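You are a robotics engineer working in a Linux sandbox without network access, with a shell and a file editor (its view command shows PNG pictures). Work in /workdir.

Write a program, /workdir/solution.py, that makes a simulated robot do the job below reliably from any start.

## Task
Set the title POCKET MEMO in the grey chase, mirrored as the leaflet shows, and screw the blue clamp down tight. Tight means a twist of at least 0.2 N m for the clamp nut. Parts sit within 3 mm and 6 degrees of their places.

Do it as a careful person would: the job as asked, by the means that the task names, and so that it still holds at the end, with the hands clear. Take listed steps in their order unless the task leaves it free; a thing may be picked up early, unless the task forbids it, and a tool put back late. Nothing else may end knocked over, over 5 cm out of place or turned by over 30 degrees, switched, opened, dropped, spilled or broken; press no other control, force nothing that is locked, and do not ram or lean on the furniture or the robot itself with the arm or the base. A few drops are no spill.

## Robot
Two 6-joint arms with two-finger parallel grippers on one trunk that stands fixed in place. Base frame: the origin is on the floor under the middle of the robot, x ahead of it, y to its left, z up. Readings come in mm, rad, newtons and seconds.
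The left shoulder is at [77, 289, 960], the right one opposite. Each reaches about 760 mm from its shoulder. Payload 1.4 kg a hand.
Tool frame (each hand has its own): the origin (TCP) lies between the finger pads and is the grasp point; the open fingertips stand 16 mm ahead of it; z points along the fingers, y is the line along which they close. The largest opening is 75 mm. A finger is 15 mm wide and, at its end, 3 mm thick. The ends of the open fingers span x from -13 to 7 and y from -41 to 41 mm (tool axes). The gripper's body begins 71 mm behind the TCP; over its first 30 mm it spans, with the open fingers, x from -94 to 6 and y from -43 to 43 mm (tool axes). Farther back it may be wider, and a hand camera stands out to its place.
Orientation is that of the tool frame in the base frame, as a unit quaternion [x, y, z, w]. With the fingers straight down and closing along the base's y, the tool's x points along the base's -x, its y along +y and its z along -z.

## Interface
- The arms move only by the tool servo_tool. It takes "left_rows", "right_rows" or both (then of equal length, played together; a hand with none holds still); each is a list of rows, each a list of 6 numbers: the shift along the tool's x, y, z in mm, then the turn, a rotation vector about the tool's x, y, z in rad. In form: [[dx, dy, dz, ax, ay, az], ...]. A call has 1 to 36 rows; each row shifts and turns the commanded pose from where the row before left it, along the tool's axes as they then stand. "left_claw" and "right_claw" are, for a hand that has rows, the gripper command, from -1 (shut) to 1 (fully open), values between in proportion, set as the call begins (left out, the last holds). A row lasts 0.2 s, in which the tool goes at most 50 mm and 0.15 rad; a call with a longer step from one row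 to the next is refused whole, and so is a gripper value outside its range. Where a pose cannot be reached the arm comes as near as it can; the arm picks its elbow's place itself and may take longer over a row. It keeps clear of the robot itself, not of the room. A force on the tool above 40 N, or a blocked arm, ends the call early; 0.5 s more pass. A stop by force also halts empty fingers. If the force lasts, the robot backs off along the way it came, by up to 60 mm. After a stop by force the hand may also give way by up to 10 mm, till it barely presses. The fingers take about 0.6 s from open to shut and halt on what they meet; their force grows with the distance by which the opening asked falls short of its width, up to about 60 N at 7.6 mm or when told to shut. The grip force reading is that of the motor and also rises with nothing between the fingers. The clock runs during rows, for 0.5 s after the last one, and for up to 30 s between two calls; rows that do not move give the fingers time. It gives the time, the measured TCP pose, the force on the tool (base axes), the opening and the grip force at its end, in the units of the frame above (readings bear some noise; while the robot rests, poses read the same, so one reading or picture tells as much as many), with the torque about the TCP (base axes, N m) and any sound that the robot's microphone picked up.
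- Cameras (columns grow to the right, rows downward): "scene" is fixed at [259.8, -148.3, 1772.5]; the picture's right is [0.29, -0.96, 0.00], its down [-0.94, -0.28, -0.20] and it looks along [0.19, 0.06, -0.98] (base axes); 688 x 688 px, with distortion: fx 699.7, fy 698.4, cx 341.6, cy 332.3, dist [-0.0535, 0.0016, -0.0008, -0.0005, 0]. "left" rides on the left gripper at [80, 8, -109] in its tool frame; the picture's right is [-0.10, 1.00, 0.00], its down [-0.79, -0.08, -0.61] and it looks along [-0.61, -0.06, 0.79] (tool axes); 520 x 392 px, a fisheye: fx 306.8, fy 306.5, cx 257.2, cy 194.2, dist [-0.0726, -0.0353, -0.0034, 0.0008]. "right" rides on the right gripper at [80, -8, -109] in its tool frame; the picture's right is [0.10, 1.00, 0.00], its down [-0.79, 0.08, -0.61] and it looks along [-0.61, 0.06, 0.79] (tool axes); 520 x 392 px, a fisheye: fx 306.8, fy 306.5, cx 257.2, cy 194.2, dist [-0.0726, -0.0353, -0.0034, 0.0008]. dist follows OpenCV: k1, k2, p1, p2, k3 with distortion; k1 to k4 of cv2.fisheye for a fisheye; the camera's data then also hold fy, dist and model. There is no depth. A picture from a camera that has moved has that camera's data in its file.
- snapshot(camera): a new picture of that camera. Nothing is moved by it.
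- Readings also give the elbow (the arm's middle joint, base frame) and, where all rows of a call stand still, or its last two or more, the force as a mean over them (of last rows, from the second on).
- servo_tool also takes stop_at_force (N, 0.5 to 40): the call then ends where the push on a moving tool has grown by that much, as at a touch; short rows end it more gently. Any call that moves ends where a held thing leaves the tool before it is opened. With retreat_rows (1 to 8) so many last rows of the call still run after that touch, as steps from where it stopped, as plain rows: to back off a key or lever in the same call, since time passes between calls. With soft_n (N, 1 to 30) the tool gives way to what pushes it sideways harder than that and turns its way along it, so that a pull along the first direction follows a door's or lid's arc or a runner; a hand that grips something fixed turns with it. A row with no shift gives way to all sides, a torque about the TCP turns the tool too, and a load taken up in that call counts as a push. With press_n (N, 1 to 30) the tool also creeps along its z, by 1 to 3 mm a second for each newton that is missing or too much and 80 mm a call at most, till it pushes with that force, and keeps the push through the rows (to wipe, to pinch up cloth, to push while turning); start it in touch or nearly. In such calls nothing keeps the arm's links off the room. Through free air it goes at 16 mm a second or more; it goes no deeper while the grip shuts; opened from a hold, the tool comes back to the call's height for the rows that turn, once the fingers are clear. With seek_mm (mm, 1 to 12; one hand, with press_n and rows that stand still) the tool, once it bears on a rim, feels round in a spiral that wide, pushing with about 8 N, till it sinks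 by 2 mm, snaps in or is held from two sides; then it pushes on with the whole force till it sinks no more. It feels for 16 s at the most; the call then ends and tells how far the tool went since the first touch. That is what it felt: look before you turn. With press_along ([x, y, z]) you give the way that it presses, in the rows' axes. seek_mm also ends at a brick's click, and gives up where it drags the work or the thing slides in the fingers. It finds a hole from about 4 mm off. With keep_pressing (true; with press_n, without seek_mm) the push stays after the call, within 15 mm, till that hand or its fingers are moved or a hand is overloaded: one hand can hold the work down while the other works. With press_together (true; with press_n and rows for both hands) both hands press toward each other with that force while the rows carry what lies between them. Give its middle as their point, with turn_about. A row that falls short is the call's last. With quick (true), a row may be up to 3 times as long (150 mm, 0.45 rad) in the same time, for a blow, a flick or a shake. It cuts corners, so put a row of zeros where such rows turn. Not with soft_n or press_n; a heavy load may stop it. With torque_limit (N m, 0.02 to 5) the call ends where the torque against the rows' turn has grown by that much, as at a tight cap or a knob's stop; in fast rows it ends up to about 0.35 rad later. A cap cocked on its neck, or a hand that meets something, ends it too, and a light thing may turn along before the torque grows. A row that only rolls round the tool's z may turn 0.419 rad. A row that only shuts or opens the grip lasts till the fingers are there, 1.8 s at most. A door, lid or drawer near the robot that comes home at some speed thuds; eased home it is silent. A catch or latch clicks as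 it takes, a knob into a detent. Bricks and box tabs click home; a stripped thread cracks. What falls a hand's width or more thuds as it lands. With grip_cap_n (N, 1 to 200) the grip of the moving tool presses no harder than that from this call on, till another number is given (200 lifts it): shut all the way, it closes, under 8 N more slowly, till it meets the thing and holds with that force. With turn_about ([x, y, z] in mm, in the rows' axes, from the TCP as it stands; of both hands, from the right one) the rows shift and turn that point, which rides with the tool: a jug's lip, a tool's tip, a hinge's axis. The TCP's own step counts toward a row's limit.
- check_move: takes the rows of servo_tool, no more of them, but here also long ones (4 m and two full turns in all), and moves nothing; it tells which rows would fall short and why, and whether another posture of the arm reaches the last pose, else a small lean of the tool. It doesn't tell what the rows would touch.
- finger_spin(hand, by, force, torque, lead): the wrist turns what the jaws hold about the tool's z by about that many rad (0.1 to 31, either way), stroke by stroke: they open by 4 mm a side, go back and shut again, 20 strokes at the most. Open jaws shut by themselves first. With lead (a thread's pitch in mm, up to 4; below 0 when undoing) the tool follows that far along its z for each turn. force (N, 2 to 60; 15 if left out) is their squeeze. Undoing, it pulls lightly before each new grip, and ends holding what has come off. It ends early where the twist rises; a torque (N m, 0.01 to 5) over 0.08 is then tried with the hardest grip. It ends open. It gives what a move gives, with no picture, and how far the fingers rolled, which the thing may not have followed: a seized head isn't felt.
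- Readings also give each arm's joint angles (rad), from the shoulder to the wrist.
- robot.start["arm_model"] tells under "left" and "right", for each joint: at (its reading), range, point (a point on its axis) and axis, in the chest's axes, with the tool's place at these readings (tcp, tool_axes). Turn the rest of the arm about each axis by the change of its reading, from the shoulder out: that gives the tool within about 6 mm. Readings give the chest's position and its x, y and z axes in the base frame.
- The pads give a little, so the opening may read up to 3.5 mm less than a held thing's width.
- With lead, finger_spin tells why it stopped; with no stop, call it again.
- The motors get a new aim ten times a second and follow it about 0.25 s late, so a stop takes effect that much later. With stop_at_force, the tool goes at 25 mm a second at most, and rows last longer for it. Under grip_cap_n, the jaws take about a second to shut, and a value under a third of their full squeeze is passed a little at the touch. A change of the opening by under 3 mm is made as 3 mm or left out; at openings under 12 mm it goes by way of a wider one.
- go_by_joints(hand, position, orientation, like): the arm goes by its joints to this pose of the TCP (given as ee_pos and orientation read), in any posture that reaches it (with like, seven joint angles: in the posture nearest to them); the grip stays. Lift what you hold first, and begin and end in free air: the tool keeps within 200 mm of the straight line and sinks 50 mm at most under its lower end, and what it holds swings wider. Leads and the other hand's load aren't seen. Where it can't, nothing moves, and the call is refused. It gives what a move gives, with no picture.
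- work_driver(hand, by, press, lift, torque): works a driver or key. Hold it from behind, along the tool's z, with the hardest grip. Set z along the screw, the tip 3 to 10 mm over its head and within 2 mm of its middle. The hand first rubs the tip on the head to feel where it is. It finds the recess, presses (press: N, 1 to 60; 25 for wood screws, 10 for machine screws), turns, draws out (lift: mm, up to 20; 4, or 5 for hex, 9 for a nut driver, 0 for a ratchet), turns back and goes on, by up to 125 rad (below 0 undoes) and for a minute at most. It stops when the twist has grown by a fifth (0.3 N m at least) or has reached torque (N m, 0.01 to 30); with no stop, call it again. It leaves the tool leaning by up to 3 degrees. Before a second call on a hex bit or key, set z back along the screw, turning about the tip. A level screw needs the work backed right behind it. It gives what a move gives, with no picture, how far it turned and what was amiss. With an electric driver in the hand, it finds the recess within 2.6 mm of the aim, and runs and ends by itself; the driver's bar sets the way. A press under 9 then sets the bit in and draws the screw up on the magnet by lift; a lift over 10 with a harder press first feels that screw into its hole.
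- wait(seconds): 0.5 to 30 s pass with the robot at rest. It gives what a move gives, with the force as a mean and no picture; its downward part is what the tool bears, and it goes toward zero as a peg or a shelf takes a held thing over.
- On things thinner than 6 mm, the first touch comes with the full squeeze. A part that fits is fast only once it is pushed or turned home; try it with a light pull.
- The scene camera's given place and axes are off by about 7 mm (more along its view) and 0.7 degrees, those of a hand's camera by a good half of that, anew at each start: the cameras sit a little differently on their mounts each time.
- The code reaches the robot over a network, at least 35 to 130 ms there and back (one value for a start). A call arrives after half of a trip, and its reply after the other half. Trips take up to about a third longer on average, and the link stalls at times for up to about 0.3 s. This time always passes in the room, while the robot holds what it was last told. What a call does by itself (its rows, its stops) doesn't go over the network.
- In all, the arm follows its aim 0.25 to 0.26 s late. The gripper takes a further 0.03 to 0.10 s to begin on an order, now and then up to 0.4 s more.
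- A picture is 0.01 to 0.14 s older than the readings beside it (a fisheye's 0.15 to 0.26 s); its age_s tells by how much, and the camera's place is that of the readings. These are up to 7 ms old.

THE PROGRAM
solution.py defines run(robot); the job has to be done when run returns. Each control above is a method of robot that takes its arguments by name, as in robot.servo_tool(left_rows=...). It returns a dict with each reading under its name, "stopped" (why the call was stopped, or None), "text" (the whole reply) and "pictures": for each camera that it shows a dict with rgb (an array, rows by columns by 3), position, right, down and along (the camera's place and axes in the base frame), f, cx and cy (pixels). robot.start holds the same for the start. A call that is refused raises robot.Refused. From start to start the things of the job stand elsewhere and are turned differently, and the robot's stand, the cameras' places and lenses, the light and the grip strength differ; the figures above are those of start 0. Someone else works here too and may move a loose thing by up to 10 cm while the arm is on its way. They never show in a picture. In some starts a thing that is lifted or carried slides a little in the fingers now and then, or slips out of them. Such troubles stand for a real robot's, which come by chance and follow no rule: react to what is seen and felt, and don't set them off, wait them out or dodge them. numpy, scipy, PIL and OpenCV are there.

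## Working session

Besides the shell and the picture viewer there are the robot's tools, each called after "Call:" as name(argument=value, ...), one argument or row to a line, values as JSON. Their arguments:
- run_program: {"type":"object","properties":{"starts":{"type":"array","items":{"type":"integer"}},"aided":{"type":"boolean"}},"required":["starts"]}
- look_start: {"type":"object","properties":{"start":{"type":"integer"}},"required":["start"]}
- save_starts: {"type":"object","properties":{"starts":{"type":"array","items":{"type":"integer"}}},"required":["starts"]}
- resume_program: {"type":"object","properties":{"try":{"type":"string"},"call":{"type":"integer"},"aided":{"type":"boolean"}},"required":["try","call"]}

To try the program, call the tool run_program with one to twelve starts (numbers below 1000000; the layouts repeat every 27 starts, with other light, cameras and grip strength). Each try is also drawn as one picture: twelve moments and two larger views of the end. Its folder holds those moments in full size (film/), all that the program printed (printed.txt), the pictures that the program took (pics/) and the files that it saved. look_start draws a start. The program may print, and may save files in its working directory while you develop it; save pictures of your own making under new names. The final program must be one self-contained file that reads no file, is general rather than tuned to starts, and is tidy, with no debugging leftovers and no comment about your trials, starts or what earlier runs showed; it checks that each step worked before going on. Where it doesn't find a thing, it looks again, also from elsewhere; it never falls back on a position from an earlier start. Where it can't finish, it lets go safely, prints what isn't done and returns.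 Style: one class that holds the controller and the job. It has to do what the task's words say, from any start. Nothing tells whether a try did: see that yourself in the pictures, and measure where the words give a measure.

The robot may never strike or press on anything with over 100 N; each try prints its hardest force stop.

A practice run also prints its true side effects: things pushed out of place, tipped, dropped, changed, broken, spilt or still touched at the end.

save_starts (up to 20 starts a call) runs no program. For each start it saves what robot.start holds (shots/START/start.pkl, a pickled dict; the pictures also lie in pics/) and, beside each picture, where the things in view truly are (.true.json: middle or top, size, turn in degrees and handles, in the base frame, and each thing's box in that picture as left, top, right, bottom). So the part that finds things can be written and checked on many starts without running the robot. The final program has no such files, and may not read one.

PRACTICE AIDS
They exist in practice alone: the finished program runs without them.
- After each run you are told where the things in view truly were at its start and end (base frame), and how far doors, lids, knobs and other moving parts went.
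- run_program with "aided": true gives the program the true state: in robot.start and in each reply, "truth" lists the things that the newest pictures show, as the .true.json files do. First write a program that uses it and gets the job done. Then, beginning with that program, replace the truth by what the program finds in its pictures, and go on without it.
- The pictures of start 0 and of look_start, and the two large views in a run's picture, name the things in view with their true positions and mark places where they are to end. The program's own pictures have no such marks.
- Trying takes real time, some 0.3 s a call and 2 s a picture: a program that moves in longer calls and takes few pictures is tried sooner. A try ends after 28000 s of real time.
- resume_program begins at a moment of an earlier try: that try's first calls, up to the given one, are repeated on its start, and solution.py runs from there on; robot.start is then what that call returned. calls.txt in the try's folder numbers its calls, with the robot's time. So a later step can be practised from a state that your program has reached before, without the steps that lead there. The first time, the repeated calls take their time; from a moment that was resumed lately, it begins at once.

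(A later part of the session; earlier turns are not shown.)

```bash
cd /workdir/dev; cat p2.py p3.py
```

```text
# ---------------------------------------------------------------- calibration

def toned(rgb):
    return cv2.GaussianBlur(np.float32((rgb / 130) ** 1.3 * 100), (0, 0), .5)


def fit_mount(views, mount):
    """The camera's true pose on the hand, from the outline of the open fingers."""
    view = Record(**vars(views[0]))
    view.tone = toned(np.percentile([other.rgb for other in views], 70, axis=0))
    view.free, view.field, view.pose = np.ones_like(view.free), None, mount
    shifts = grid(span(11, .7), span(11, .7), span(10, 2)).reshape(-1, 3) @ mount[:3, :3].T
    support, _ = sweep([view], 'fingers', np.eye(4), [0], shifts)
    fit = refine([view], 'fingers', frame(p=shifts[support.argmax()]), loose(4, 4, .4, .4))
    return inv(fit.pose) @ mount if fit.score > .55 else None


def aim(view):
    """Sets the camera's pose from the arm's model, with its change by the arm's errors and slack."""
    arm, count = view.arm, len(ERRORS)
    trials = np.r_[arm.errors, view.slack] + 1e-4 * np.eye(count + 7, count + 6, -1)
    poses = true_tool(arm.hand, view.q + trials[:, count:], trials[:, :count]) @ arm.mount
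    view.pose, view.change = poses[0], between(poses[0], poses[1:]).T / 1e-4


def adjust(views, marks, blurs):
    """Fits the arms' errors, the views' slack and the things' poses to the marks, in ever sharper rounds."""
    arms, things = ({id(item): item for item in items}.values()
                    for items in ([view.arm for view in views], [mark.thing for mark in marks]))
    for thing in things:
        thing.step = between(thing.guess, thing.pose)
    unknowns = ([(arm.errors, arm.learnt, arm.doubt) for arm in arms] + [(view.slack, 0 * SLACK, SLACK) for view in views]
                + [(thing.step, 0 * thing.step, np.diag(thing.spread)) for thing in things])
    ends = np.cumsum([len(values) for values, _, _ in unknowns])
    cells = {id(values): np.arange(end - len(values), end) for (values, _, _), end in zip(unknowns, ends)}
    for blur in blurs:
        now, expected, doubt = map(np.concatenate, zip(*unknowns))
        matrix, vector = np.diag(doubt ** -2), (expected - now) / doubt ** 2
        for mark in marks:
            view, thing = mark.view, mark.thing
            gap, change = misfit(mark, thing.pose)
            swing = np.cross(view.change[3:].T, thing.pose[:3, 3] - view.pose[:3, 3]).T
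            change = change @ np.hstack([-view.change - np.vstack([swing, 0 * swing]), np.eye(6)])
            weights = mark.weights * min(.7, 50 / mark.weights.sum())
            weighted = change.T * weights / (blur ** 2 + np.average(gap ** 2, weights=weights))
            index = np.concatenate([cells[id(values)] for values in (view.arm.errors, view.slack, thing.step)])
            matrix[np.ix_(index, index)] += weighted @ change
            vector[index] += weighted @ gap
        step = np.linalg.solve(matrix, vector)
        for values, _, _ in unknowns:
            values += step[cells[id(values)]]
        for view in views:
            aim(view)
        for thing in things:
            thing.pose = nudged(thing.guess, thing.step)


def sighted(sighting, height):
    """Where a glyph that was seen would be at this height."""
    eye, pose = sighting.view.pose[:3, 3], sighting.view.pose @ sighting.local
    return frame(about(Z, heading(pose[:3, 0])), eye + (pose[:3, 3] - eye) * (height - eye[2]) / (pose[2, 3] - eye[2]))


def gather(sightings, reach):
    """Joins the sightings of each glyph to a standing letter with its marks."""
    things, top = [], TABLE + BOARD / 2 + TYPE_HEIGHT
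    for sighting in sorted(sightings, key=lambda sighting: -sighting.score):
        pose = shifted(sighted(sighting, top), -TYPE_HEIGHT / 2 * Z)
        round_glyph = sighting.kind == 'O'
        alike = [thing for thing in things if thing.kind == sighting.kind and apart(thing.pose, pose) < reach
                 and (round_glyph or abs(between(thing.pose, pose)[5]) < .35)]
        thing = min(alike, key=lambda thing: apart(thing.pose, pose), default=None)
        if thing is None:
            thing = Record(kind=sighting.kind, pose=pose, guess=pose, spread=loose(40, 5, .01, 10), marks=[], score=0)
            things.append(thing)
        if all(mark.view is not sighting.view for mark in thing.marks):
            points = np.array([X, -X, Y, -Y] * 2) * (0 if round_glyph else 4)
            thing.score += sighting.score - .68
            thing.marks.append(Record(view=sighting.view, thing=thing, points=points + Z * TYPE_HEIGHT / 2,
                                      pixels=project(sighting.view, points, sighting.view.pose @ sighting.local),
                                      normals=np.repeat(np.eye(2), 4, 0), weights=np.ones(8)))
    return sorted(things, key=lambda thing: -thing.score)


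def apart(A, B):
    return norm(A[..., :2, 3] - B[..., :2, 3], axis=-1)


def corners(box):
    return grid(*zip(*box)).reshape(-1, 3)


def extent(kind, pose):
    """The heights of a part's lowest and highest point."""
    if kind == 'nut':
        return pose[2, 3] + np.array([-1, 1]) * (NUT_RADIUS * norm(pose[:2, 2]) + NUT_HEIGHT / 2 * abs(pose[2, 2]))
    return np.sort(carry(pose, corners(SHAPES[kind].bounds))[:, 2])[[0, -1]]


def rested(kind, pose, levels):
    """The pose with the part's lowest point on the nearest of these levels."""
    return shifted(pose, Z * min(np.subtract(levels, extent(kind, pose)[0]), key=abs))


def around(things, pose, reach=110):
    return [thing for thing in things if 3 < norm(thing.pose[:3, 3] - pose[:3, 3]) < reach]


def edge_marks(views, things):
    """The things' edges in each view that shows them well."""
    marks, shifts = [], grid(span(3, 1), span(3, 1), [0]).reshape(-1, 3)
    for thing in things:
        others = around(things, thing.pose)
        for view in views:
            if norm(thing.pose[:3, 3] - view.pose[:3, 3]) > 330:
                continue
            support, count = sweep([view], thing.kind, thing.pose, [0], shifts, others)
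            if count.max() > .3 * len(SHAPES[thing.kind].points):
                fit = refine([view], thing.kind, shifted(thing.pose, shifts[support.argmax()]), loose(2, 1.5, .7, 2), others)
                marks += [Record(thing=thing, **vars(mark)) for mark in fit.marks if fit.score > .45]
    return marks


def calibrate(views, levels):
    """Learns the arms' errors from the letters that stand about on these levels, and returns those letters."""
    for reach, kinds in ((45, 'PCKEMRF'), (20, GLYPHS), (9, GLYPHS)):
        sightings = [one for view in views for one in read_letters(view, TABLE + BOARD / 2 + TYPE_HEIGHT)]
        letters = [thing for thing in gather([one for one in sightings if one.kind in kinds], reach)
                   if thing.score > (.5 if thing.kind == 'T' else .2) and len(thing.marks) > 1]
        adjust(views, [mark for thing in letters for mark in thing.marks], np.geomspace(reach / 2, 1, 6))
    marks = edge_marks(views, letters)
    adjust(views, marks, (1, 1))
    heights, offsets = np.array([thing.pose[2, 3] - TYPE_HEIGHT / 2 for thing in letters]), span(5, .25)
    misses = abs(heights - offsets[:, None] - levels[:, None, None]).min(0)
    offset = offsets[(np.minimum(misses, 2).sum(1) + (offsets / 3) ** 2).argmin()]
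    for thing in letters:
        thing.guess = rested(thing.kind, shifted(thing.pose, -offset * Z), levels)
        thing.spread = loose(10, .3 if abs(thing.guess[2, 3] + offset - thing.pose[2, 3]) < 2 else 5, .01, 10)
    adjust(views, marks, (1, 1))
    adjust(views, edge_marks(views, letters), (1, 1))
    return letters


# ---------------------------------------------------------------- mapping the table

GREY = np.array([.17, .18])    # the chase's hue as against the table's
PALE = np.array([.34, .94])    # away from both table and wood: brass lies below zero, steel above
LEAFLET_RISE = 2.5


def hue(rgb):
    """Red and blue against green, whatever the brightness."""
    logs = np.log(np.float32(rgb) + 10)
    return logs[..., ::2] - logs[..., 1:2]


def yellowness(rgb):
    return hue(rgb) @ (1, -1)


def table_hue(views):
    hues = []
    for view in views:
        picture, detail = (image[::6, ::6] for image in from_above(view, TABLE))
        hues.append(hue(picture)[(detail > .7) & (picture[..., 1] < 245)])
    hues = np.concatenate(hues)
    return np.median(hues[hues[:, 0] <= np.median(hues[:, 0])], 0)


def overview(views):
    """The table from above: its hues, how much yellower or bluer than table and boards it is, and what was seen."""
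    sums, weights = np.zeros((2,) + CELLS + (2,)), np.full((2,) + CELLS + (1,), 1e-9)
    for view in views:
        for i, (height, power) in enumerate(((4, 6), (12, 2))):
            picture, detail = from_above(view, TABLE + height)
            weight = detail[..., None] ** power * np.where(picture[..., 1:2] < 250, 1, .05)
            sums[i] += (hue(picture) - view.arm.green) * weight
            weights[i] += weight
    hues, raised = np.float32(sums / weights)
    return cv2.GaussianBlur(hues, (0, 0), 1), np.float32(raised @ PALE), weights[0, ..., 0] > .2 ** 6


def disc(radius):
    return cv2.getStructuringElement(cv2.MORPH_ELLIPSE, (2 * radius + 1,) * 2)


def footprint(pose, box, margin=0):
    """Mask of the map's cells under a box."""
    points = carry(pose, corners(np.add(box, [[-margin], [margin]])))[:, :2] - CORNER
    return cv2.fillConvexPoly(np.zeros(CELLS, np.uint8), cv2.convexHull(np.int32(points[:, ::-1] * 16)), 1, shift=4) > 0


def covered(things, margin):
    return np.any([footprint(thing.pose, SHAPES[thing.kind].bounds, margin) for thing in things], 0)


def rectangles(mask, size, count, period=pi):
    """Where rectangles of this size best fill the mask and stand free of it."""
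    small = cv2.resize(np.float32(mask), None, fx=.5, fy=.5, interpolation=cv2.INTER_AREA)
    yaws, scores = np.arange(0, period, radians(2)), []
    for yaw in yaws:
        beyond = (abs(grid(span(130, 2), span(130, 2)) @ about(Z, yaw)[:2, :2]) - np.divide(size, 2)).max(-1)
        inner, ring = np.clip(.5 - beyond / 2, 0, 1), np.clip(np.minimum(beyond, 10 - beyond) / 2 + .5, 0, 1)
        scores.append(cv2.filter2D(small, -1, np.float32(inner / inner.sum() - ring / ring.sum())))
    best, yaw = np.max(scores, 0), yaws[np.argmax(scores, 0)]
    return [frame(about(Z, yaw[tuple(cell)]), [*(CORNER + 2 * cell + .5), TABLE]) for cell in peaks(best, 61, .5, count)]


def hulls(mask):
    """The mask's patches with their dents filled, those that nearly touch as one."""
    filled = np.zeros(CELLS, np.uint8)
    for contour in cv2.findContours(cv2.dilate(np.uint8(mask), disc(6)), cv2.RETR_EXTERNAL, cv2.CHAIN_APPROX_SIMPLE)[0]:
        filled |= cv2.erode(cv2.fillConvexPoly(0 * filled, cv2.convexHull(contour), 1), disc(6))
    return filled


def chart(hues, seen, boards, parts):
    """What stays on the table: the level that things stand on, the height to clear, and where it is bare."""
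    level, height, known = BOARD * covered(boards, -1), np.zeros(CELLS), covered(boards, 4) | covered(parts, 10)
    for board in boards:
        for box in BOARDS:
            height[footprint(board.pose, box)] = box[1, 2]
    green = (norm(hues, axis=2) < .17) & seen
    table = np.zeros(CELLS, np.uint8)
    cv2.fillConvexPoly(table, cv2.convexHull(cv2.findNonZero(cv2.morphologyEx(np.uint8(green), cv2.MORPH_OPEN, disc(20)))), 1)
    bulk = cv2.morphologyEx(np.uint8(~green & ~known & seen), cv2.MORPH_OPEN, np.ones((25, 25))) & table
    faint = (norm(hues, axis=2) > .145) & ~known & seen & cv2.erode(table, disc(8)) & cv2.dilate(bulk, np.ones((101, 101)))
    foreign = hulls(ndimage.binary_propagation(bulk, mask=faint)) & ~covered(boards, 4) & ~covered(parts, 2)
    depth = cv2.distanceTransform(foreign, cv2.DIST_L2, 5)
    height = np.maximum(height, foreign * np.clip(depth * 2, 19, 50))
    count, labels, boxes, _ = cv2.connectedComponentsWithStats(foreign)
    for label in range(1, count):
        if boxes[label, cv2.CC_STAT_TOP] > CELLS[0] * .7 and boxes[label, cv2.CC_STAT_WIDTH] > 250:
            behind = np.maximum.accumulate(labels == label, 0)
            height[behind] = np.cumsum(behind, 0)[behind] * LEAFLET_RISE
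    bare = cv2.morphologyEx(np.uint8(green | known), cv2.MORPH_CLOSE, disc(22)) & table & (height == 0)
    clutter = hulls(bulk) & ~known
    return Record(chase=parts[0], level=level, height=height, bare=bare > 0, clutter=clutter,
                  open=cv2.dilate(table & ~clutter, disc(4)) > 0)


def lookup(image, points):
    """A map's values under points, the last row standing for all that lies beyond."""
    cells = np.clip(np.rint(points[..., :2] - CORNER), 0, np.subtract(CELLS, 1)).astype(int)
    return image[cells[..., 0], cells[..., 1]]


# ---------------------------------------------------------------- finding the parts

RESTS = rot(pi / 2 * np.array([0 * X, X, Y]))    # a block upright, on its front, on its side
LEANS = about(Z, np.arange(6) * pi / 3) @ about(X, radians(27))
STOCK = dict(P=1, O=2, C=1, K=1, E=2, T=1, M=2, R=1, F=1, spacer=2, nut=1)
ROLLS = about(Z, pi / 2 * np.arange(4))


def in_sight(views, point, count):
    """The nearest views that show the point and what is round it."""
    near = point + 9 * np.vstack([np.eye(3), -np.eye(3)])
    showing = [view for view in views if clear(view, project(view, near)).all()]
    return sorted(showing, key=lambda view: norm(view.pose[:3, 3] - point))[:count]


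def level_shifts(reach, heights=(0,), step=1.2):
    return grid(span(reach, step), span(reach, step), heights).reshape(-1, 3)


def sidelong_shifts(view, point, reach):
    """Shifts that move a resting part all about a point of one picture, each the likeliest that does so."""
    ray = point - view.pose[:3, 3]
    shifts = grid(span(reach, .9), span(reach, .9)).reshape(-1, 2) @ np.linalg.svd(ray[None])[2][1:]
    shifts -= np.outer(shifts @ (ray * (1, 1, 6)) / (ray ** 2 @ (1, 1, 6)), ray)
    return shifts[abs(shifts[:, 2]) < 4.5]


def leans(pose):
    return abs(pose[2, :3]).max() < .985


def search(views, kind, pose, shifts, turn, others=()):
    """Finds a part that lies off this pose by one of the shifts and is turned by up to turn."""
    model, axis = SHAPES[kind], pose[:3, abs(pose[2, :3]).argmax()]
    turns = span(turn, min(radians(10), 2.4 / norm(model.high[:2])))
    support, count = sweep(views, kind, pose, turns, shifts, others, 1 + min(len(model.points) // 200, 3), axis)
    merit = support / np.sqrt(count + 20) * (1 - np.minimum(abs(turns), .2) * (turn < .5))[:, None]
    turn, shift = np.unravel_index(merit.argmax(), merit.shape)
    spread = loose(2, 2, 8, 5) if leans(pose) else loose(2, 1, .7, 4)
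    fit = refine(views, kind, nudged(pose, np.r_[shifts[shift], turns[turn] * axis]), spread, others)
    if kind != 'chase':
        return fit
    steps = span(shifts.max() + 2, .4)    # the long rails say nothing of the place along them; the ends do
    shifts = np.outer(steps + (inv(fit.pose) @ pose)[0, 3], fit.pose[:3, 0])
    merit = (sweep(views, 'ends', fit.pose, [0], shifts, others)[0] + 2) * np.exp(-(steps / steps[0]) ** 2 / 2)
    return refine(views, kind, shifted(fit.pose, shifts[merit.argmax()]), loose(1, 1, .7, 1), others)


def over(chase, points, boxes=CHASE):
    """Whether the points lie over these boxes of the chase."""
    local = carry(inv(chase.pose), points)[..., None, :2]
    return ((local > boxes[:, 0, :2]) & (local < boxes[:, 1, :2])).all(-1).any(-1)


def levels_near(ground, places):
    """The heights above the table at which something may rest about each of these places."""
    near = places[..., None, :] + level_shifts(4, step=4)
    return np.where(over(ground.chase, near), FLOOR + RAIL * over(ground.chase, near, CHASE[1:]), lookup(ground.level, near))


def search_ground(views, kind, R, place, ground, reach, turn, others=()):
    """Finds a part that rests in this attitude on the table, a board or the chase."""
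    pose, shifts = rested(kind, frame(R, [*place[:2], 0]), [TABLE]), level_shifts(reach)
    shifts = np.unique((shifts[:, None] + levels_near(ground, pose[:3, 3] + shifts)[..., None] * Z).reshape(-1, 3), axis=0)
    return search(in_sight(views, pose[:3, 3] + shifts.min(0) * Z, 5), kind, pose, shifts, turn, others)


def facing(view, pose, point, normal):
    """How many pixels fall on a mm of a face, across the way that it is foreshortened."""
    eye = carry(inv(pose), view.pose[:3, 3]) - point
    return view.focal[0] * (eye @ normal) / (eye @ eye)


def read_face(views, pose):
    """Scores for each letter and quarter turn on the top end of a block, and the evidence that this is not its plain foot."""
    scores, total, evidence = np.zeros((len(GLYPHS), 4)), 0, 0
    points = BANK.points + grid(span(1.4, .7), span(1.4, .7), [TYPE_HEIGHT / 2]).reshape(-1, 1, 3)
    middle = grid(span(5, 1), span(5, 1), [TYPE_HEIGHT / 2 - RELIEF]).reshape(-1, 3)
    for view in views:
        detail, pixels = facing(view, pose, Z * TYPE_HEIGHT / 2, Z), project(view, points, pose)
        shown = clear(view, project(view, middle, pose)) & in_the_open(view, carry(pose, middle), 1.5)
        if detail < .35 or shown.mean() < .05:
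            continue
        colours = sample(view.rgb, project(view, middle[shown], pose))
        plain = yellowness(colours).mean() > .66 or np.percentile(colours[:, 0], 15) > 215
        contrast = min(colours[:, 0].std() / (colours[:, 0].mean() + 1) / .13, 1) * (not plain)
        evidence += detail ** 2 * shown.mean() * (-1 if plain else contrast > .8)
        if shown.mean() > .6 and clear(view, pixels).mean() > .9:
            red, _, blue = np.float32(sample(view.rgb, pixels)).transpose(2, 0, 1)
            match = glyph_match(np.vstack([red, red - blue]))[0].max(0) * contrast
            scores += detail ** 2 * ndimage.maximum_filter1d(match, 3, mode='wrap')[:, ::len(BANK.yaws) // 4]
            total += detail ** 2
    return scores / (total + .15), evidence


def name_block(views, fit, others=(), letters=GLYPHS):
    """Tells from its ends which of the letters a block is and fits it again as that, or else tells only its foot."""
    ends = [fit.pose, fit.pose @ frame(about(X, pi), -RELIEF * Z)]
    scores, evidence = map(np.array, zip(*[read_face(views, end) for end in ends]))
    scores[:, [letter not in letters for letter in GLYPHS]] = 0
    end, letter, roll = np.unravel_index(scores.argmax(), scores.shape)
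    if scores.max() < .52:
        return Record(**{**vars(fit), 'kind': 'block', 'pose': ends[evidence.argmax()]})
    letter = list(GLYPHS)[letter]
    fits = [refine(views, letter, ends[end] @ frame(ROLLS[roll]), loose(2, 2, .7, 4), others)
            for roll in ((0, 1) if letter == 'O' else (roll,))]
    return max(fits, key=lambda fit: fit.score)


def nick_depth(view, pose, side):
    """How much darker and greyer than beside it the line is where this side of a block may have its nick."""
    points = grid(span(4, 1), [side * DEPTH / 2], NICK + span(3.5, .5))[:, 0]
    colours = sample(view.rgb, project(view, points, pose)).mean(0)
    profile = np.log(colours[:, 0] + 10) + yellowness(colours)
    return (np.minimum(profile[:-8], profile[8:]) - profile[4:-4]).max()


def find_boards(views, hues):
    """The two best fits among the patches that are yellower than the table, which bright light may bleach."""
    places, boards = [], []
    for least in (.35, .2, .1, .05):
        found = rectangles(hues @ (1, -1) > least, (158, 158), 3, pi / 2)
        places += [place for place in found if all(apart(place, other) > 4 for other in places)]
    fits = [search(in_sight(views, place[:3, 3], 7), 'board', place @ frame(R), level_shifts(4), radians(3))
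            for place in places for R in ROLLS[:2]]
    for fit in sorted(fits, key=lambda fit: -fit.score):
        if all(apart(fit.pose, board.pose) > 150 for board in boards):
            boards.append(fit)
    return boards[:2]


def find_chase(views, hues, closing):
    """The best fit among the grey patches, with gaps in them closed that parts of this half width leave."""
    grey = cv2.morphologyEx(np.uint8(norm(hues - GREY, axis=2) < .12), cv2.MORPH_CLOSE, disc(closing))
    fits = []
    for place in rectangles(grey, CHASE[0, 1, :2] * 2, 3):
        showing = in_sight(views, place[:3, 3], 4)
        tries = [search(showing, 'chase', place @ frame(R, (along, 0, FLOOR)), level_shifts(5, (-2, 0)), radians(3))
                 for R in ROLLS[::2] for along in (-12, 0, 12)]
        fits.append(max(tries, key=lambda fit: fit.score + sweep(showing, 'ends', fit.pose, [0], Z[None] * 0)[0].item() / 1000))
    return max(fits, key=lambda fit: fit.score, default=None)


def find_clamp(views, hues, ground, places):
    blue = cv2.GaussianBlur(np.float32(hues @ (-1, 1) > .18), (0, 0), 25)
    fits = [search_ground(views, 'clamp', np.eye(3), place, ground, 16, pi) for place in [*places, *(CORNER + peaks(blue, 81, .12, 4))]]
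    return max(fits, key=lambda fit: fit.score, default=None)


def paleness(fit):
    """How pale the part's top looks in each view of a fit."""
    R, half = fit.pose[:3, :3], SHAPES[fit.kind].high
    upward = np.round(R[2]) * half
    points = upward + grid(*[(-.6, 0, .6)] * 3).reshape(-1, 3) * (half - abs(upward))
    hues = [hue(sample(mark.view.rgb, project(mark.view, points, fit.pose))) - mark.view.arm.green for mark in fit.marks]
    return np.reshape(hues, (-1, 2)) @ PALE


def specks(image):
    """What stands out of an image and is short in every direction."""
    image = cv2.GaussianBlur(image, (0, 0), 2)
    ends = np.rint(about(Z, np.arange(12) * pi / 12)[:, :2, 0] * 27).astype(int)
    lines = [cv2.line(np.zeros((55, 55), np.uint8), 27 - end, 27 + end, 1) for end in ends]
    return cv2.GaussianBlur(image - np.max([cv2.morphologyEx(image, cv2.MORPH_OPEN, line) for line in lines], 0), (0, 0), 3)


def brass_fits(views, place, lean, ground, known):
    """A block on each of its faces and the nut, fitted about the place, with a premium on a letter that is read."""
    fits = [search_ground(views, 'block', lean @ R, place, ground, 8, pi / 2, known) for R in RESTS]
    fits = [name_block(in_sight(views, fit.pose[:3, 3], 5), fit, known) for fit in fits]
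    fits += [search_ground(views, 'nut', lean @ R, place, ground, 10, turn, known) for R, turn in zip(RESTS, (0, pi / 2))]
    for fit in fits:
        fit.score += .2 * (fit.kind in GLYPHS)
    return fits


def steel_fits(views, place, lean, ground, known):
    """The same for a spacer, with a premium on its pale top."""
    fits = [search_ground(views, 'spacer', lean @ R, place, ground, 11, pi / 2, known) for R in RESTS]
    for fit in fits:
        fit.score += .6 * np.mean(abs(paleness(fit) - .16) < .1) - .4 if fit.marks else 0
    return fits


def find_pieces(views, odd, ground, known):
    """Fits wherever the colour tells of a piece; a strong speck that no level piece explains may be a leaning one."""
    found = []
    for sign, fitter, faint, strong, most in ((-1, brass_fits, .04, .2, 22), (1, steel_fits, .02, .08, 10)):
        signs = specks(sign * odd) * (ground.open & ~covered(known, 4))
        for cell in peaks(signs, 13, faint, most):
            fits = fitter(views, CORNER + cell, np.eye(3), ground, known)
            if max(fit.score for fit in fits) < .5 and signs[tuple(cell)] > .6 * strong and abs(CORNER + cell)[1] < 450:
                fits += [fit for lean in LEANS for fit in fitter(views, CORNER + cell, lean, ground, known)]
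            for fit in fits:
                cluttered = lookup(ground.clutter, fit.pose[:3, 3] + level_shifts(5, step=5))
                fit.score += .2 * min(lookup(signs, fit.pose[:3, 3]) / strong, 1) - .05 * leans(fit.pose) - .5 * cluttered.mean()
            found += fits
    return found


def find_strays(views, kind, ground, known):
    """Fits of a block, a spacer or the nut all over the chase."""
    found = []
    for place in carry(ground.chase.pose, grid(span(70, 20), span(20, 20), [0]).reshape(-1, 3)):
        for R in RESTS[:1 if kind == 'nut' else 3]:
            fit = search_ground(views, kind if kind in ('nut', 'spacer') else 'block', R, place, ground, 11, pi / 2 * (kind != 'nut'), known)
            if fit.score > .3:
                found.append(name_block(views, fit, known) if fit.kind == 'block' else fit)
    return found


def take_stock(fits, there, phantoms):
    """The likeliest fits that agree with the parts that the job has, beside those that are there."""
    def doubt(fit):
        vain = sum(kind == fit.kind and apart(pose, fit.pose) < 8 for kind, pose in phantoms)
        return max(abs(fit.pose[1, 3]) - 450, 0) / 250 + .15 * vain - fit.score

    things = list(there)
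    for fit in sorted(fits, key=doubt):
        kinds = [thing.kind for thing in things] + [fit.kind]
        type_count = sum(kind in GLYPHS or kind == 'block' for kind in kinds)
        if (fit.score > (.4 if fit.kind == 'nut' else .52) and kinds.count(fit.kind) <= STOCK.get(fit.kind, 12) and type_count <= 12
                and all(apart(fit.pose, thing.pose) > 11 for thing in things if thing.kind not in HANDLES)):
            things.append(part(fit))
    return things


def part(fit):
    return Record(kind=fit.kind, pose=fit.pose, seat=None, nick=getattr(fit, 'nick', 0), known=False)
```

```bash
cd /workdir/dev; cat p4.py tail.py
```

```text
# ---------------------------------------------------------------- planning grips

MARGINS = (1, 3, 6, 10)                 # sideways room that a hand may be left
PITCHES = radians([-39, 45])            # beyond these the hand's body or camera meets the table
STRETCH = radians(51)                   # the pitch that is still possible where nothing else reaches
HOVER = 38.                             # how far above its goal a hand stops to look
SOFTEST = 5.8                           # mm / N; in a softer posture the chase's weight blocks the arm
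HANDLES = dict(clamp=CLAMP[0], chase=np.array([[-3.4, -6.35, 0], [19.4, 6.35, RAIL]]))


def handle(kind):
    """The box by which a part is gripped."""
    return HANDLES.get(kind, SHAPES[kind].bounds)


def twins(thing):
    """The turns that leave a part as it is."""
    flips = rot(pi * np.array([0 * Z, Z, X, Y]))
    if thing.kind == 'nut':
        return frame((about(Z, radians(np.arange(0, 360, 15)))[:, None] @ flips[::2]).reshape(-1, 3, 3))
    return frame(flips[:4 if thing.kind == 'spacer' else 2 if thing.kind == 'O' and abs(thing.nick) < 1 else 1])


def levelled(pose):
    """The pose laid on its nearest face."""
    R = pose[..., :3, :3]
    axis = abs(R[..., 2:, :]).argmax(-1)[..., None]
    up = np.take_along_axis(R * np.sign(R[..., 2:, :]), axis, -1)[..., 0]
    turn = np.cross(up, Z)
    return nudged(pose, np.concatenate([0 * turn, turn / np.sinc(np.arccos(np.minimum(up[..., 2:], 1)) / pi)], -1))


def relief(ground, things):
    """The heights to clear, widened by each of the margins."""
    height = ground.height.astype(np.float32)
    for thing in things:
        for box in SHAPES[thing.kind].boxes if thing.kind in HANDLES else [handle(thing.kind)]:
            np.maximum(height, carry(thing.pose, corners(box))[:, 2].max() - TABLE, out=height, where=footprint(thing.pose, box))
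    return np.stack([cv2.dilate(height, disc(margin)) for margin in MARGINS], -1) + TABLE


def hand_points(opening, width):
    """Points on the hand's outside, and on the way that its fingers close."""
    points = []
    for z in (16, 11, 5, -3, -13, -22, -31, -41, -51, -61, -70):
        (flat, thick, _), (flare, _, _) = ([np.interp(-z, -side[:, 2], column) for column in side.T]
                                           for side in (FINGER[::2], FINGER[1::2]))
        across = [width / 2, opening / 2, opening / 2 + thick]
        points.append(grid(np.linspace(flare, flat, int((flat - flare) / 8) + 2), np.r_[across, np.negative(across)], [z]))
    points += [grid(np.arange(-96, 10, 8), span(48, 8), [-69]), grid([-97], span(48, 8), [-57, -85, -101, -130]),
               grid([64, 80, 97], span(24, 8), [-92, -109, -126])]
    return np.vstack([part.reshape(-1, 3) for part in points])


def room(heights, poses, points):
    """For each pose of these points, how many of the margins they keep."""
    batches = (carry(batch, points) for batch in np.array_split(poses, len(poses) // 200 + 1))
    return np.concatenate([(batch[..., 2:] > lookup(heights, batch) + 1).all(1).sum(1) for batch in batches])


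def reach(arm, poses):
    """The leeway that the arm has at the poses and above them."""
    return np.minimum(leeway(solve(arm, poses)), leeway(solve(arm, shifted(poses, HOVER * Z))))


def softness(arm, q):
    """How many mm a newton of load pulls the tool off its command."""
    slopes = jacobian(arm.hand, q)[..., :3, :]
    return norm((slopes * slopes[..., 2:, :] / STIFFNESS).sum(-1), axis=-1)


def futility(tools, failed):
    """The cost of grips that are like some that have failed."""
    return sum(3 * (norm(between(tool, tools) * (1, 1, 1, 90, 90, 90), axis=-1) < 15) for tool in failed)


def unease(leeways, rooms):
    """The cost of working near the joints' limits or near other things."""
    return np.where(leeways > .03, .1 / np.maximum(leeways, .03), np.inf) + np.array([np.inf, 3, 1, .3, 0])[rooms]


def grip_pose(kind, pose, yaw, pitch, depth, ahead=0.):
    """The tool's pose that has the fingertips this deep below the top of the part's handle."""
    box, R = handle(kind), tool_axes(yaw, pitch)
    place = carry(pose, box.mean(0) + 2.5 * Z * (abs(pose[2, 2]) < .7)) - R[..., 2] * 11 - (R[..., 0].T * ahead).T
    place[..., 2] = extent(kind, pose)[1] - depth - (R[..., 2, :] @ (FINGER[:2] * (1, 0, 1)).T).min(-1)
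    return frame(R, place)


def setting_grip(kind):
    """The tool's pose on a part for setting it: over its hole, or above the rails and just behind its leading face."""
    width, _, height = np.ptp(SHAPES[kind].bounds, axis=0)
    if kind == 'clamp':
        return shifted(grip_pose(kind, np.eye(4), pi, 0, height + .5), X * (HOLE[0] - CLAMP[0, :, 0].mean()))
    if kind == 'nut':
        return grip_pose(kind, np.eye(4), pi, 0, height - 3)
    return grip_pose(kind, np.eye(4), pi, 0, height - RAIL - .7, max(9 - width / 2, 1))


def setting_width(kind):
    return np.ptp(SHAPES[kind].boxes[-1, :, 1]) if kind == 'clamp' else np.ptp(SHAPES[kind].bounds[:, 1])


def setting_grips(arm, thing, poses, heights, failed):
    """For each upright pose of a part, its best grip for setting and the cost of that."""
    width, poses = setting_width(thing.kind), poses[:, None] @ twins(thing)
    tools = levelled(poses) @ setting_grip(thing.kind)
    leeways = np.where(poses[..., 2, 2] > .985, reach(arm, tools), 0)
    rooms = np.zeros(leeways.shape, int)
    rooms[leeways > .03] = room(heights, shifted(tools[leeways > .03], 3 * Z * (thing.kind == 'clamp')), hand_points(width + 16, width))
    costs = unease(leeways, rooms) + futility(tools, failed)
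    best = np.arange(len(poses)), costs.argmin(1)
    return tools[best], costs[best]


def grips(arm, thing, heights, failed):
    """The best way for the arm to take the part from each side, with the pitch that would then right it."""
    found, box, upright = [], handle(thing.kind), twins(thing)
    sides = [(pose, 1) for pose in thing.pose @ upright if pose[2, 2] > 0] if thing.kind == 'nut' else [
        (max(thing.pose @ upright, key=lambda pose: pose[2, 2]), axis) for axis in range(3)]
    for pose, axis in sides:
        slant = pose[2, axis]
        if abs(slant) > (.1 if thing.kind == 'nut' else .42) or (thing.kind == 'chase' and axis != 1):
            continue
        squeeze = np.r_[0, 0, 0, slant * np.cross(Z, pose[:3, axis])]
        pose = nudged(pose, squeeze)
        width, height = np.ptp(box[:, axis]), abs(pose[2, :3]) @ np.ptp(box, axis=0)
        for closing in [pose[:3, axis]] if thing.kind == 'nut' else [pose[:3, axis], -pose[:3, axis]]:
            yaw = heading(np.cross(closing, Z))
            twists = dict(nut=[0], chase=span(16, 8)).get(thing.kind, span(24, 12))
            twist, pitch, depth, ahead = grid(radians(twists), [*np.linspace(*PITCHES, 15), STRETCH],
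                                              np.linspace(min(height - 2.5, 13), 6.5, 3), [0, -3, 3, -7]).reshape(-1, 4).T
            squares, middle = grip_pose(thing.kind, pose, yaw, pitch, depth, ahead), carry(pose, box.mean(0))
            tools = frame(about(pose[:3, 0] if thing.kind == 'chase' else Z, twist), middle) @ shifted(squares, -middle)
            leeways, costs, openings = reach(arm, tools), np.full(len(tools), np.inf), np.zeros(len(tools))
            near = np.flatnonzero(leeways > .03)
            for extra in (13,) if thing.kind == 'chase' else (22, 15, 9):
                cost = unease(leeways[near], room(heights, tools[near], hand_points(width + extra, width))) + (22 - extra) / 8
                openings[near[cost < costs[near]]] = width + extra
                costs[near] = np.minimum(costs[near], cost)
            costs += pitch ** 2 + 3 * (pitch == STRETCH) + 20 * twist ** 2 + 15 / depth + ahead ** 2 / 9 + 30 * slant ** 2
            costs += futility(tools, failed)
            if thing.kind == 'chase':
                costs += 2 * np.maximum(softness(arm, solve(arm, tools)) - 4, 0) ** 2 + 20 * (leeways < .065) + 200 * twist ** 2
            ends = [pose, pose @ upright[2]] if thing.kind == 'spacer' and pose[2, 2] < .7 else [pose]
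            rightings = [-np.arctan2(closing @ np.cross(end[:3, 2], Z), end[2, 2]) for end in ends if axis != 2]
            rightings = [turn for one in rightings for turn in ((pi / 2, -pi / 2) if abs(one) > 2.4 else (one,))]
            for righting in rightings + [0] * int(pose[2, 2] < .7):
                left = abs(np.clip(pitch + righting, *PITCHES) - pitch - righting)
                total = costs + np.where(left < radians(13), 30 * left ** 2, np.inf)
                best = total.argmin()
                if np.isfinite(total[best]):
                    found.append(Record(arm=arm, tool=tools[best], opening=openings[best], width=width, cost=total[best],
                                        carried=inv(squares[best]) @ nudged(thing.pose, squeeze),
                                        pitch=np.clip(pitch[best] + righting, *PITCHES)))
    return found


def free_spots(kind, ground, heights, keep_out, near):
    """Roomy places on the bare table with their costs, the nearest first."""
    free = ground.bare & ~keep_out & (heights[..., 0] <= TABLE)
    gap = cv2.distanceTransform(np.uint8(np.pad(free[1:], ((1, 0), (0, 0)))), cv2.DIST_L2, 5)
    spots = grid(np.arange(240, 640, 28), span(448, 28), [TABLE]).reshape(-1, 3)
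    spots = spots[lookup(gap, spots) > norm(SHAPES[kind].high) + 14]
    costs = norm(spots[:, :2] - near, axis=1) / 100 + 60 / lookup(gap, spots)
    return spots[np.argsort(costs)], np.sort(costs)


def set_down(grip, thing, spots, heights, setter, failed):
    """The best place to put a part that is held so: ready for the setter's grip, or else lying across its arm."""
    handy = np.flatnonzero(norm((spots[0] - SHOULDER[grip.arm.hand])[:, :2], axis=1) < 540)[:60]
    places, place_costs = (np.repeat(values[handy], 15, 0) for values in spots)
    yaws = heading(places - SHOULDER[grip.arm.hand]) + np.tile(np.linspace(-2.1, 2.1, 15), len(handy))
    tools = frame(tool_axes(yaws, grip.pitch))
    poses = tools @ grip.carried
    shifts = places - poses[:, :3, 3]
    shifts[:, 2] = TABLE - extent(thing.kind, poses[0])[0]
    tools, poses = shifted(tools, shifts), levelled(shifted(poses, shifts))
    leeways = reach(grip.arm, tools)
    near = np.flatnonzero(leeways > .06)
    if not len(near):
        return None
    tools, poses = tools[near], poses[near]
    rooms = room(heights, shifted(tools, 3 * Z * (thing.kind == 'clamp')), hand_points(grip.width + 12, grip.width))
    costs = place_costs[near] + unease(leeways[near], rooms) + 11 * (1 - (poses[0] @ twins(thing))[:, 2, 2].max())
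    costs += np.minimum(2 * setting_grips(setter, thing, poses, heights, failed)[1], 9)
    costs += 3 * (poses[:, :3, 2] * about(Z, heading(poses[:, :3, 3] - SHOULDER[setter.hand]))[..., 0]).sum(1) ** 2
    best = costs.argmin()
    return Record(tool=tools[best], pose=poses[best], cost=costs[best]) if np.isfinite(costs[best]) else None


# ---------------------------------------------------------------- planning the chase's place

KNURL = 10.         # the fingertips' height in the chase when they turn the nut, clear of the clamp's tongue
STROKE_END = 1.7    # how far the hand rolls either way on the nut


def seats():
    """The parts with their poses in the chase, in the leaflet's order."""
    for y, row in ((SLOT, 'POCKET'), (-SLOT, ['spacer', *'MEMO', 'spacer'])):
        for kind, end in zip(row, WALL - np.cumsum([WIDTH[kind] for kind in row])):
            yield kind, frame(p=(end + WIDTH[kind] / 2, y, SHAPES[kind].high[2]))
    yield 'clamp', frame(p=(STUD[0] - HOLE[0], 0, SHAPES['clamp'].high[2]))
    yield 'nut', frame(p=(*STUD[:2], np.ptp(CLAMP[1, :, 2]) + NUT_HEIGHT / 2))


def on_stud(arm, stud, rolls):
    """Tool poses with the fingertips about this point of the stud."""
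    R = tool_axes(heading(stud - SHOULDER[arm.hand]) + rolls)
    return frame(R, stud + 1.5 * R[..., 0] + FINGER[0, 2] * Z)


def awkwardness(arm, poses):
    """How ill the arm works at a chase that lies so; it does best with the end wall facing its shoulder."""
    out = poses[..., :3, 3] - SHOULDER[arm.hand]
    askew = wrapped(heading(-poses[..., :3, 0]) - heading(out))
    tools = np.concatenate([poses[..., None, :, :] @ [seat @ setting_grip(kind) for kind, seat in list(seats())[::6]],
                            on_stud(arm, carry(poses, [[*STUD[:2], KNURL]]), np.array([-STROKE_END, STROKE_END]))], -3)
    cramp = np.maximum(.1 - leeway(solve(arm, tools)).min(-1), 0)
    return (askew / .35) ** 2 + (np.maximum(abs(norm(out[..., :2], axis=-1) - 345) - 25, 0) / 20) ** 2 + (cramp / .025) ** 2


def on_bare_table(ground, poses, margin):
    """Whether a chase at these poses has that much bare table round it."""
    body = grid(*[np.linspace(-half, half, 15) for half in CHASE[0, 1, :2] + margin], [0]).reshape(-1, 3)
    return lookup(ground.bare, carry(poses, body)).all(-1)


def in_the_way(pieces, poses):
    """The pieces that a chase at one of these poses would come too near to."""
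    return [piece for piece in pieces if (abs(carry(inv(poses), piece.pose[:3, 3])[..., :2])
                                          < CHASE[0, 1, :2] + norm(SHAPES[piece.kind].high[:2]) + 14).all(-1).any()]


def sites(arms, ground, pieces):
    """Places for the chase, each with its cost and the pieces that stand in the way."""
    for arm in arms:
        swing, out, askew = grid(radians(np.arange(-25, 61, 4)), np.arange(290, 411, 15), span(3, .2)).reshape(-1, 3).T
        swing = swing * -SIDE[arm.hand]
        places = SHOULDER[arm.hand] * (1, 1, 0) + about(Z, swing)[..., 0] * out[:, None] + (TABLE + FLOOR) * Z
        poses = frame(about(Z, swing + askew + pi), places)
        poses = poses[on_bare_table(ground, poses, 12)]
        for pose, cost in zip(poses, awkwardness(arm, poses)):
            blockers = in_the_way(pieces, pose)
            yield Record(pose=pose, blockers=blockers, cost=cost + 1.5 * len(blockers))


def haul(holds, chase, places, heights):
    """The best way to carry the chase to one of the sites, clear of all; None if there is none."""
    body, start, best = grid(span(90, 9), span(43, 8.6), [0]).reshape(-1, 3), levelled(chase.pose), None
    holds = [grip for grip in holds if softness(grip.arm, solve(grip.arm, grip.tool)) < SOFTEST]
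    for site in sorted(places, key=lambda site: site.cost):
        if best and site.cost > best.cost - 3:
            break
        step = between(start, site.pose)
        for grip, turn in product(holds, (step[5], step[5] - np.sign(step[5]) * 2 * pi)):
            poses = nudged(start, np.linspace(0, 1, 25)[:, None] * np.r_[step[:2], 0, 0, 0, turn])
            lift = lookup(heights[..., -1], carry(poses, body)).max() - TABLE + 20
            cost = site.cost + grip.cost + lift / 20 + norm(step[:2]) / 150 + abs(turn) / 3
            if not best or cost < best.cost:
                tools = poses @ inv(start) @ grip.tool
                path = solve(grip.arm, shifted(tools, lift * Z))
                if min(leeway(path).min(), reach(grip.arm, tools[-1])) > .05 and softness(grip.arm, path).max() < SOFTEST:
                    best = Record(grip=grip, tools=tools, lift=lift, end=site.pose, blockers=site.blockers, cost=cost)
    return best


def tug(holds, chase, ground, pieces):
    """The best way to draw a chase that lies too far out to be lifted nearer over the table; None if there is none."""
    start, ways = levelled(chase.pose), []
    for grip, swerve, length in product(holds, span(1.2, .15), range(50, 131, 20)):
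        inward = about(Z, heading(SHOULDER[grip.arm.hand] - start[:3, 3]) + swerve)[:, 0]
        poses = shifted(start, np.outer(np.linspace(0, length, 9), inward))
        tools = poses @ inv(start) @ grip.tool
        path, blockers = solve(grip.arm, tools), in_the_way(pieces, poses[3:])
        first, last = softness(grip.arm, path[[0, -1]])
        if on_bare_table(ground, poses[1:], 1).all() and leeway(path).min() > .03 and last < first - .4:
            cost = grip.cost / 4 + 5 * max(last, 4.5) + 1.5 * len(blockers)
            ways.append(Record(grip=grip, tools=tools, lift=0, end=poses[-1], blockers=blockers, cost=cost))
    return min(ways, key=lambda way: way.cost, default=None)


# ---- development logging
import pickle, time, traceback, functools
np.set_printoptions(precision=1, suppress=True, linewidth=200)
LOG, OUT, ST = [], open('dev.txt', 'w'), Record(plain={'servo_tool': '', 'go_by_joints': ''}, t=0, n=0, pic=0, depth=0, truth=None, t0=time.time(), me=None)
def say(*a): print('%5.0f p%03d ' % (ST.t, ST.pic) + ' ' * ST.depth + ' '.join(map(str, a)), file=OUT, flush=True)
def pp(T): return '(%.1f %.1f %.1f y%.1f t%.1f)' % (*T[:3, 3], np.degrees(heading(T[:3, 0])), np.degrees(np.arccos(np.clip(abs(T[2, 2]), 0, 1))))
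def dd(d): return '[%.1f %.1f %.1f|%.1f %.1f %.1f]' % (*d[:3], *np.degrees(d[3:]))
def true_of(pose):
    c = [t for t in ST.truth or [] if 'centre' in t and norm(np.array(t['centre'][:2]) - pose[:2, 3]) < 12 and 'board' not in t['name']]
    return ' T:%s %s y%d t%d' % (c[0]['name'][:8], (np.array(c[0]['centre']) - pose[:3, 3]).round(1), c[0]['yaw'], c[0]['tilt']) if c else ''
def slim(x):
    if isinstance(x, Record): return Record(**{k: slim(v) for k, v in vars(x).items() if k not in ('marks', 'grip', 'rgb', 'tone', 'field', 'free', 'change', 'ground')})
    if isinstance(x, list): return [slim(v) for v in x]
    return x.copy() if isinstance(x, np.ndarray) else x
class Spy:
    def __init__(s, r):
        s.r = r; s.start = dict(r.start); s.Refused = r.Refused
        if len(s.start.get('pictures') or ()) < 2:
            s.start = dict(r.wait(seconds=.5)); s.start['pictures'] = {h: r.snapshot(camera=h)['pictures'][h] for h in SIDE}; ST.pic = 2
    def __getattr__(s, name):
        def f(**k):
            r = getattr(s.r, name)(**k); ST.n += 1; ST.t = r.get('clock', ST.t); ST.last = r if 'clock' in r else ST.last
            if name == 'snapshot': ST.pic += 1; ST.truth = r.get('truth')
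            extra = '|'.join(l for l in r['text'].split('\n') if not l.startswith(('left_', 'right_', 'chest', 'left j', 'right j', 'clock', 'truth', 'stops so')))
            if name not in ('snapshot', 'wait', 'check_move') and extra.strip('|') and ST.plain.setdefault(name, extra if name in ('servo_tool', 'go_by_joints') else '') != extra:
                say('SAYS', name, {a: b for a, b in k.items() if 'rows' not in a and a not in ('position', 'orientation')} or '', extra)
            return r
        return f
def wrap(name, before=None, after=None):
    g = getattr(Typesetter, name, None)
    if g is None: return
    def f(s, *a, **k):
        t = before and before(s, *a, **k)
        if t: say(name, t)
        ST.depth += 1
        try: r = g(s, *a, **k)
        finally: ST.depth -= 1
        if after: say(name, after(s, r, *a, **k))
        return r
    setattr(Typesetter, name, f)
def snapped(s, v, arm): LOG.append(('view', ST.pic, slim(v), slim(s.things), ST.truth)); return v
_snap = Typesetter.snap
Typesetter.snap = lambda s, arm: snapped(s, _snap(s, arm), arm)
_search = search
def search(*a, **k): ST.fit = _search(*a, **k); return ST.fit
_require = require
def require(c, t):
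    if not c: say('TROUBLE', t, 'lastfit %.2f/%d' % (ST.fit.score, ST.fit.count) if hasattr(ST, 'fit') else ''); LOG.append(('trouble', ST.pic, t))
    _require(c, t)
def found(s, r, views, near):
    LOG.append(('survey', ST.pic, slim(views), slim(s.things), Record(**{k: slim(v) if k == 'chase' else np.float16(v) if v.dtype == float else v for k, v in vars(s.ground).items()}), slim(s.arms)))
    return ' '.join('%s%s' % (t.kind, pp(t.pose).split(' t')[0] + ('L)' if abs(t.pose[2, 2]) < .9 else ')')) for t in s.things if t.seat is None) + ' call %d' % ST.n
wrap('find_all', after=found)
wrap('track', after=lambda s, r, v, t, *a, **k: LOG.append(('fit', ST.pic, slim(r))) or '%s %.2f/%d %s%s' % (t.kind, r.score, r.count, pp(r.pose), true_of(r.pose)))
wrap('check_grip', after=lambda s, r, v: LOG.append(('fit', ST.pic, slim(r))) or '%.2f/%d w%.1f at %s pitch %.1f%s' % (r.score, r.count, v.arm.opening, v.arm.carried[:3, 3], np.degrees(np.arctan2(v.arm.carried[0, 2], -v.arm.carried[2, 2])), true_of(r.pose)))
wrap('glide', before=lambda s, arm, *g, **k: setattr(ST, 'q0', arm.q), after=lambda s, r, arm, *goals, **k: LOG.append(('glide', ST.pic, arm.hand, ST.q0, arm.q, arm.command, k.get('free', True), arm.load, solve(arm, goals[-1]))) or 'miss %s%s' % (dd(between(s.tool(arm), goals[-1])), ' load %.1f' % arm.load if arm.load else ''))
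wrap('twist', after=lambda s, r, arm, roll, tips, pace: '%.2f tq %.2f trail %.0f w %.1f' % (roll, r, (arm.command - arm.q)[5] * 1e3, arm.opening))
wrap('take', before=lambda s, g, t: '%s %s %s tool %s open %d cost %.1f call %d' % (t.kind, g.arm.hand, pp(t.pose), pp(g.tool), g.opening, getattr(g, 'cost', 0), ST.n))
wrap('put', before=lambda s, arm, tool: pp(tool))
wrap('move_chase', before=lambda s, w: 'lift %d to %s' % (w.lift, pp(w.tools[-1])))
wrap('fill', before=lambda s, k, seat: '%s ======== call %d' % (k, ST.n))
wrap('confirm', after=lambda s, r, t, seat: '%s OFF %s' % (t.kind, dd(between(seat, t.seat))))
wrap('identify', after=lambda s, r, t: t.kind)
wrap('steer', after=lambda s, r, arm, *p, **k: 'to %s lack %s' % (np.array(p[-1]), r))
wrap('sight', after=lambda s, r, arm: dd(between(np.eye(4), r)))
wrap('screw_down', before=lambda s, seat: '======== call %d' % ST.n)
_nick = nick_depth
def nick_depth(v, pose, side): r = _nick(v, pose, side); say('nick side %d depth %.3f detail %.2f' % (side, r, facing(v, pose, (0, side * 8.5, -6), side * Y))); return r
def run(robot):
    me = ST.me = Typesetter(Spy(robot))
    try: DEV(me)
    except Exception: say(traceback.format_exc())
    finally:
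        say('END real %.0f s cpu %.0f calls %d' % (time.time() - ST.t0, time.process_time(), ST.n), [(a.leads * 1e3).round() for a in me.arms])
        pickle.dump(LOG, open('log.pkl', 'wb'))
ATTEMPTS = 9
def print(*a, **k):
    import builtins, sys
    if 'file' in k: return builtins.print(*a, **k)
    if sys.exc_info()[0] not in (None, RuntimeError): say('TROUBLE CRASH', traceback.format_exc())
    say('PRINT', *a)
def DEV(me): me.work()
```

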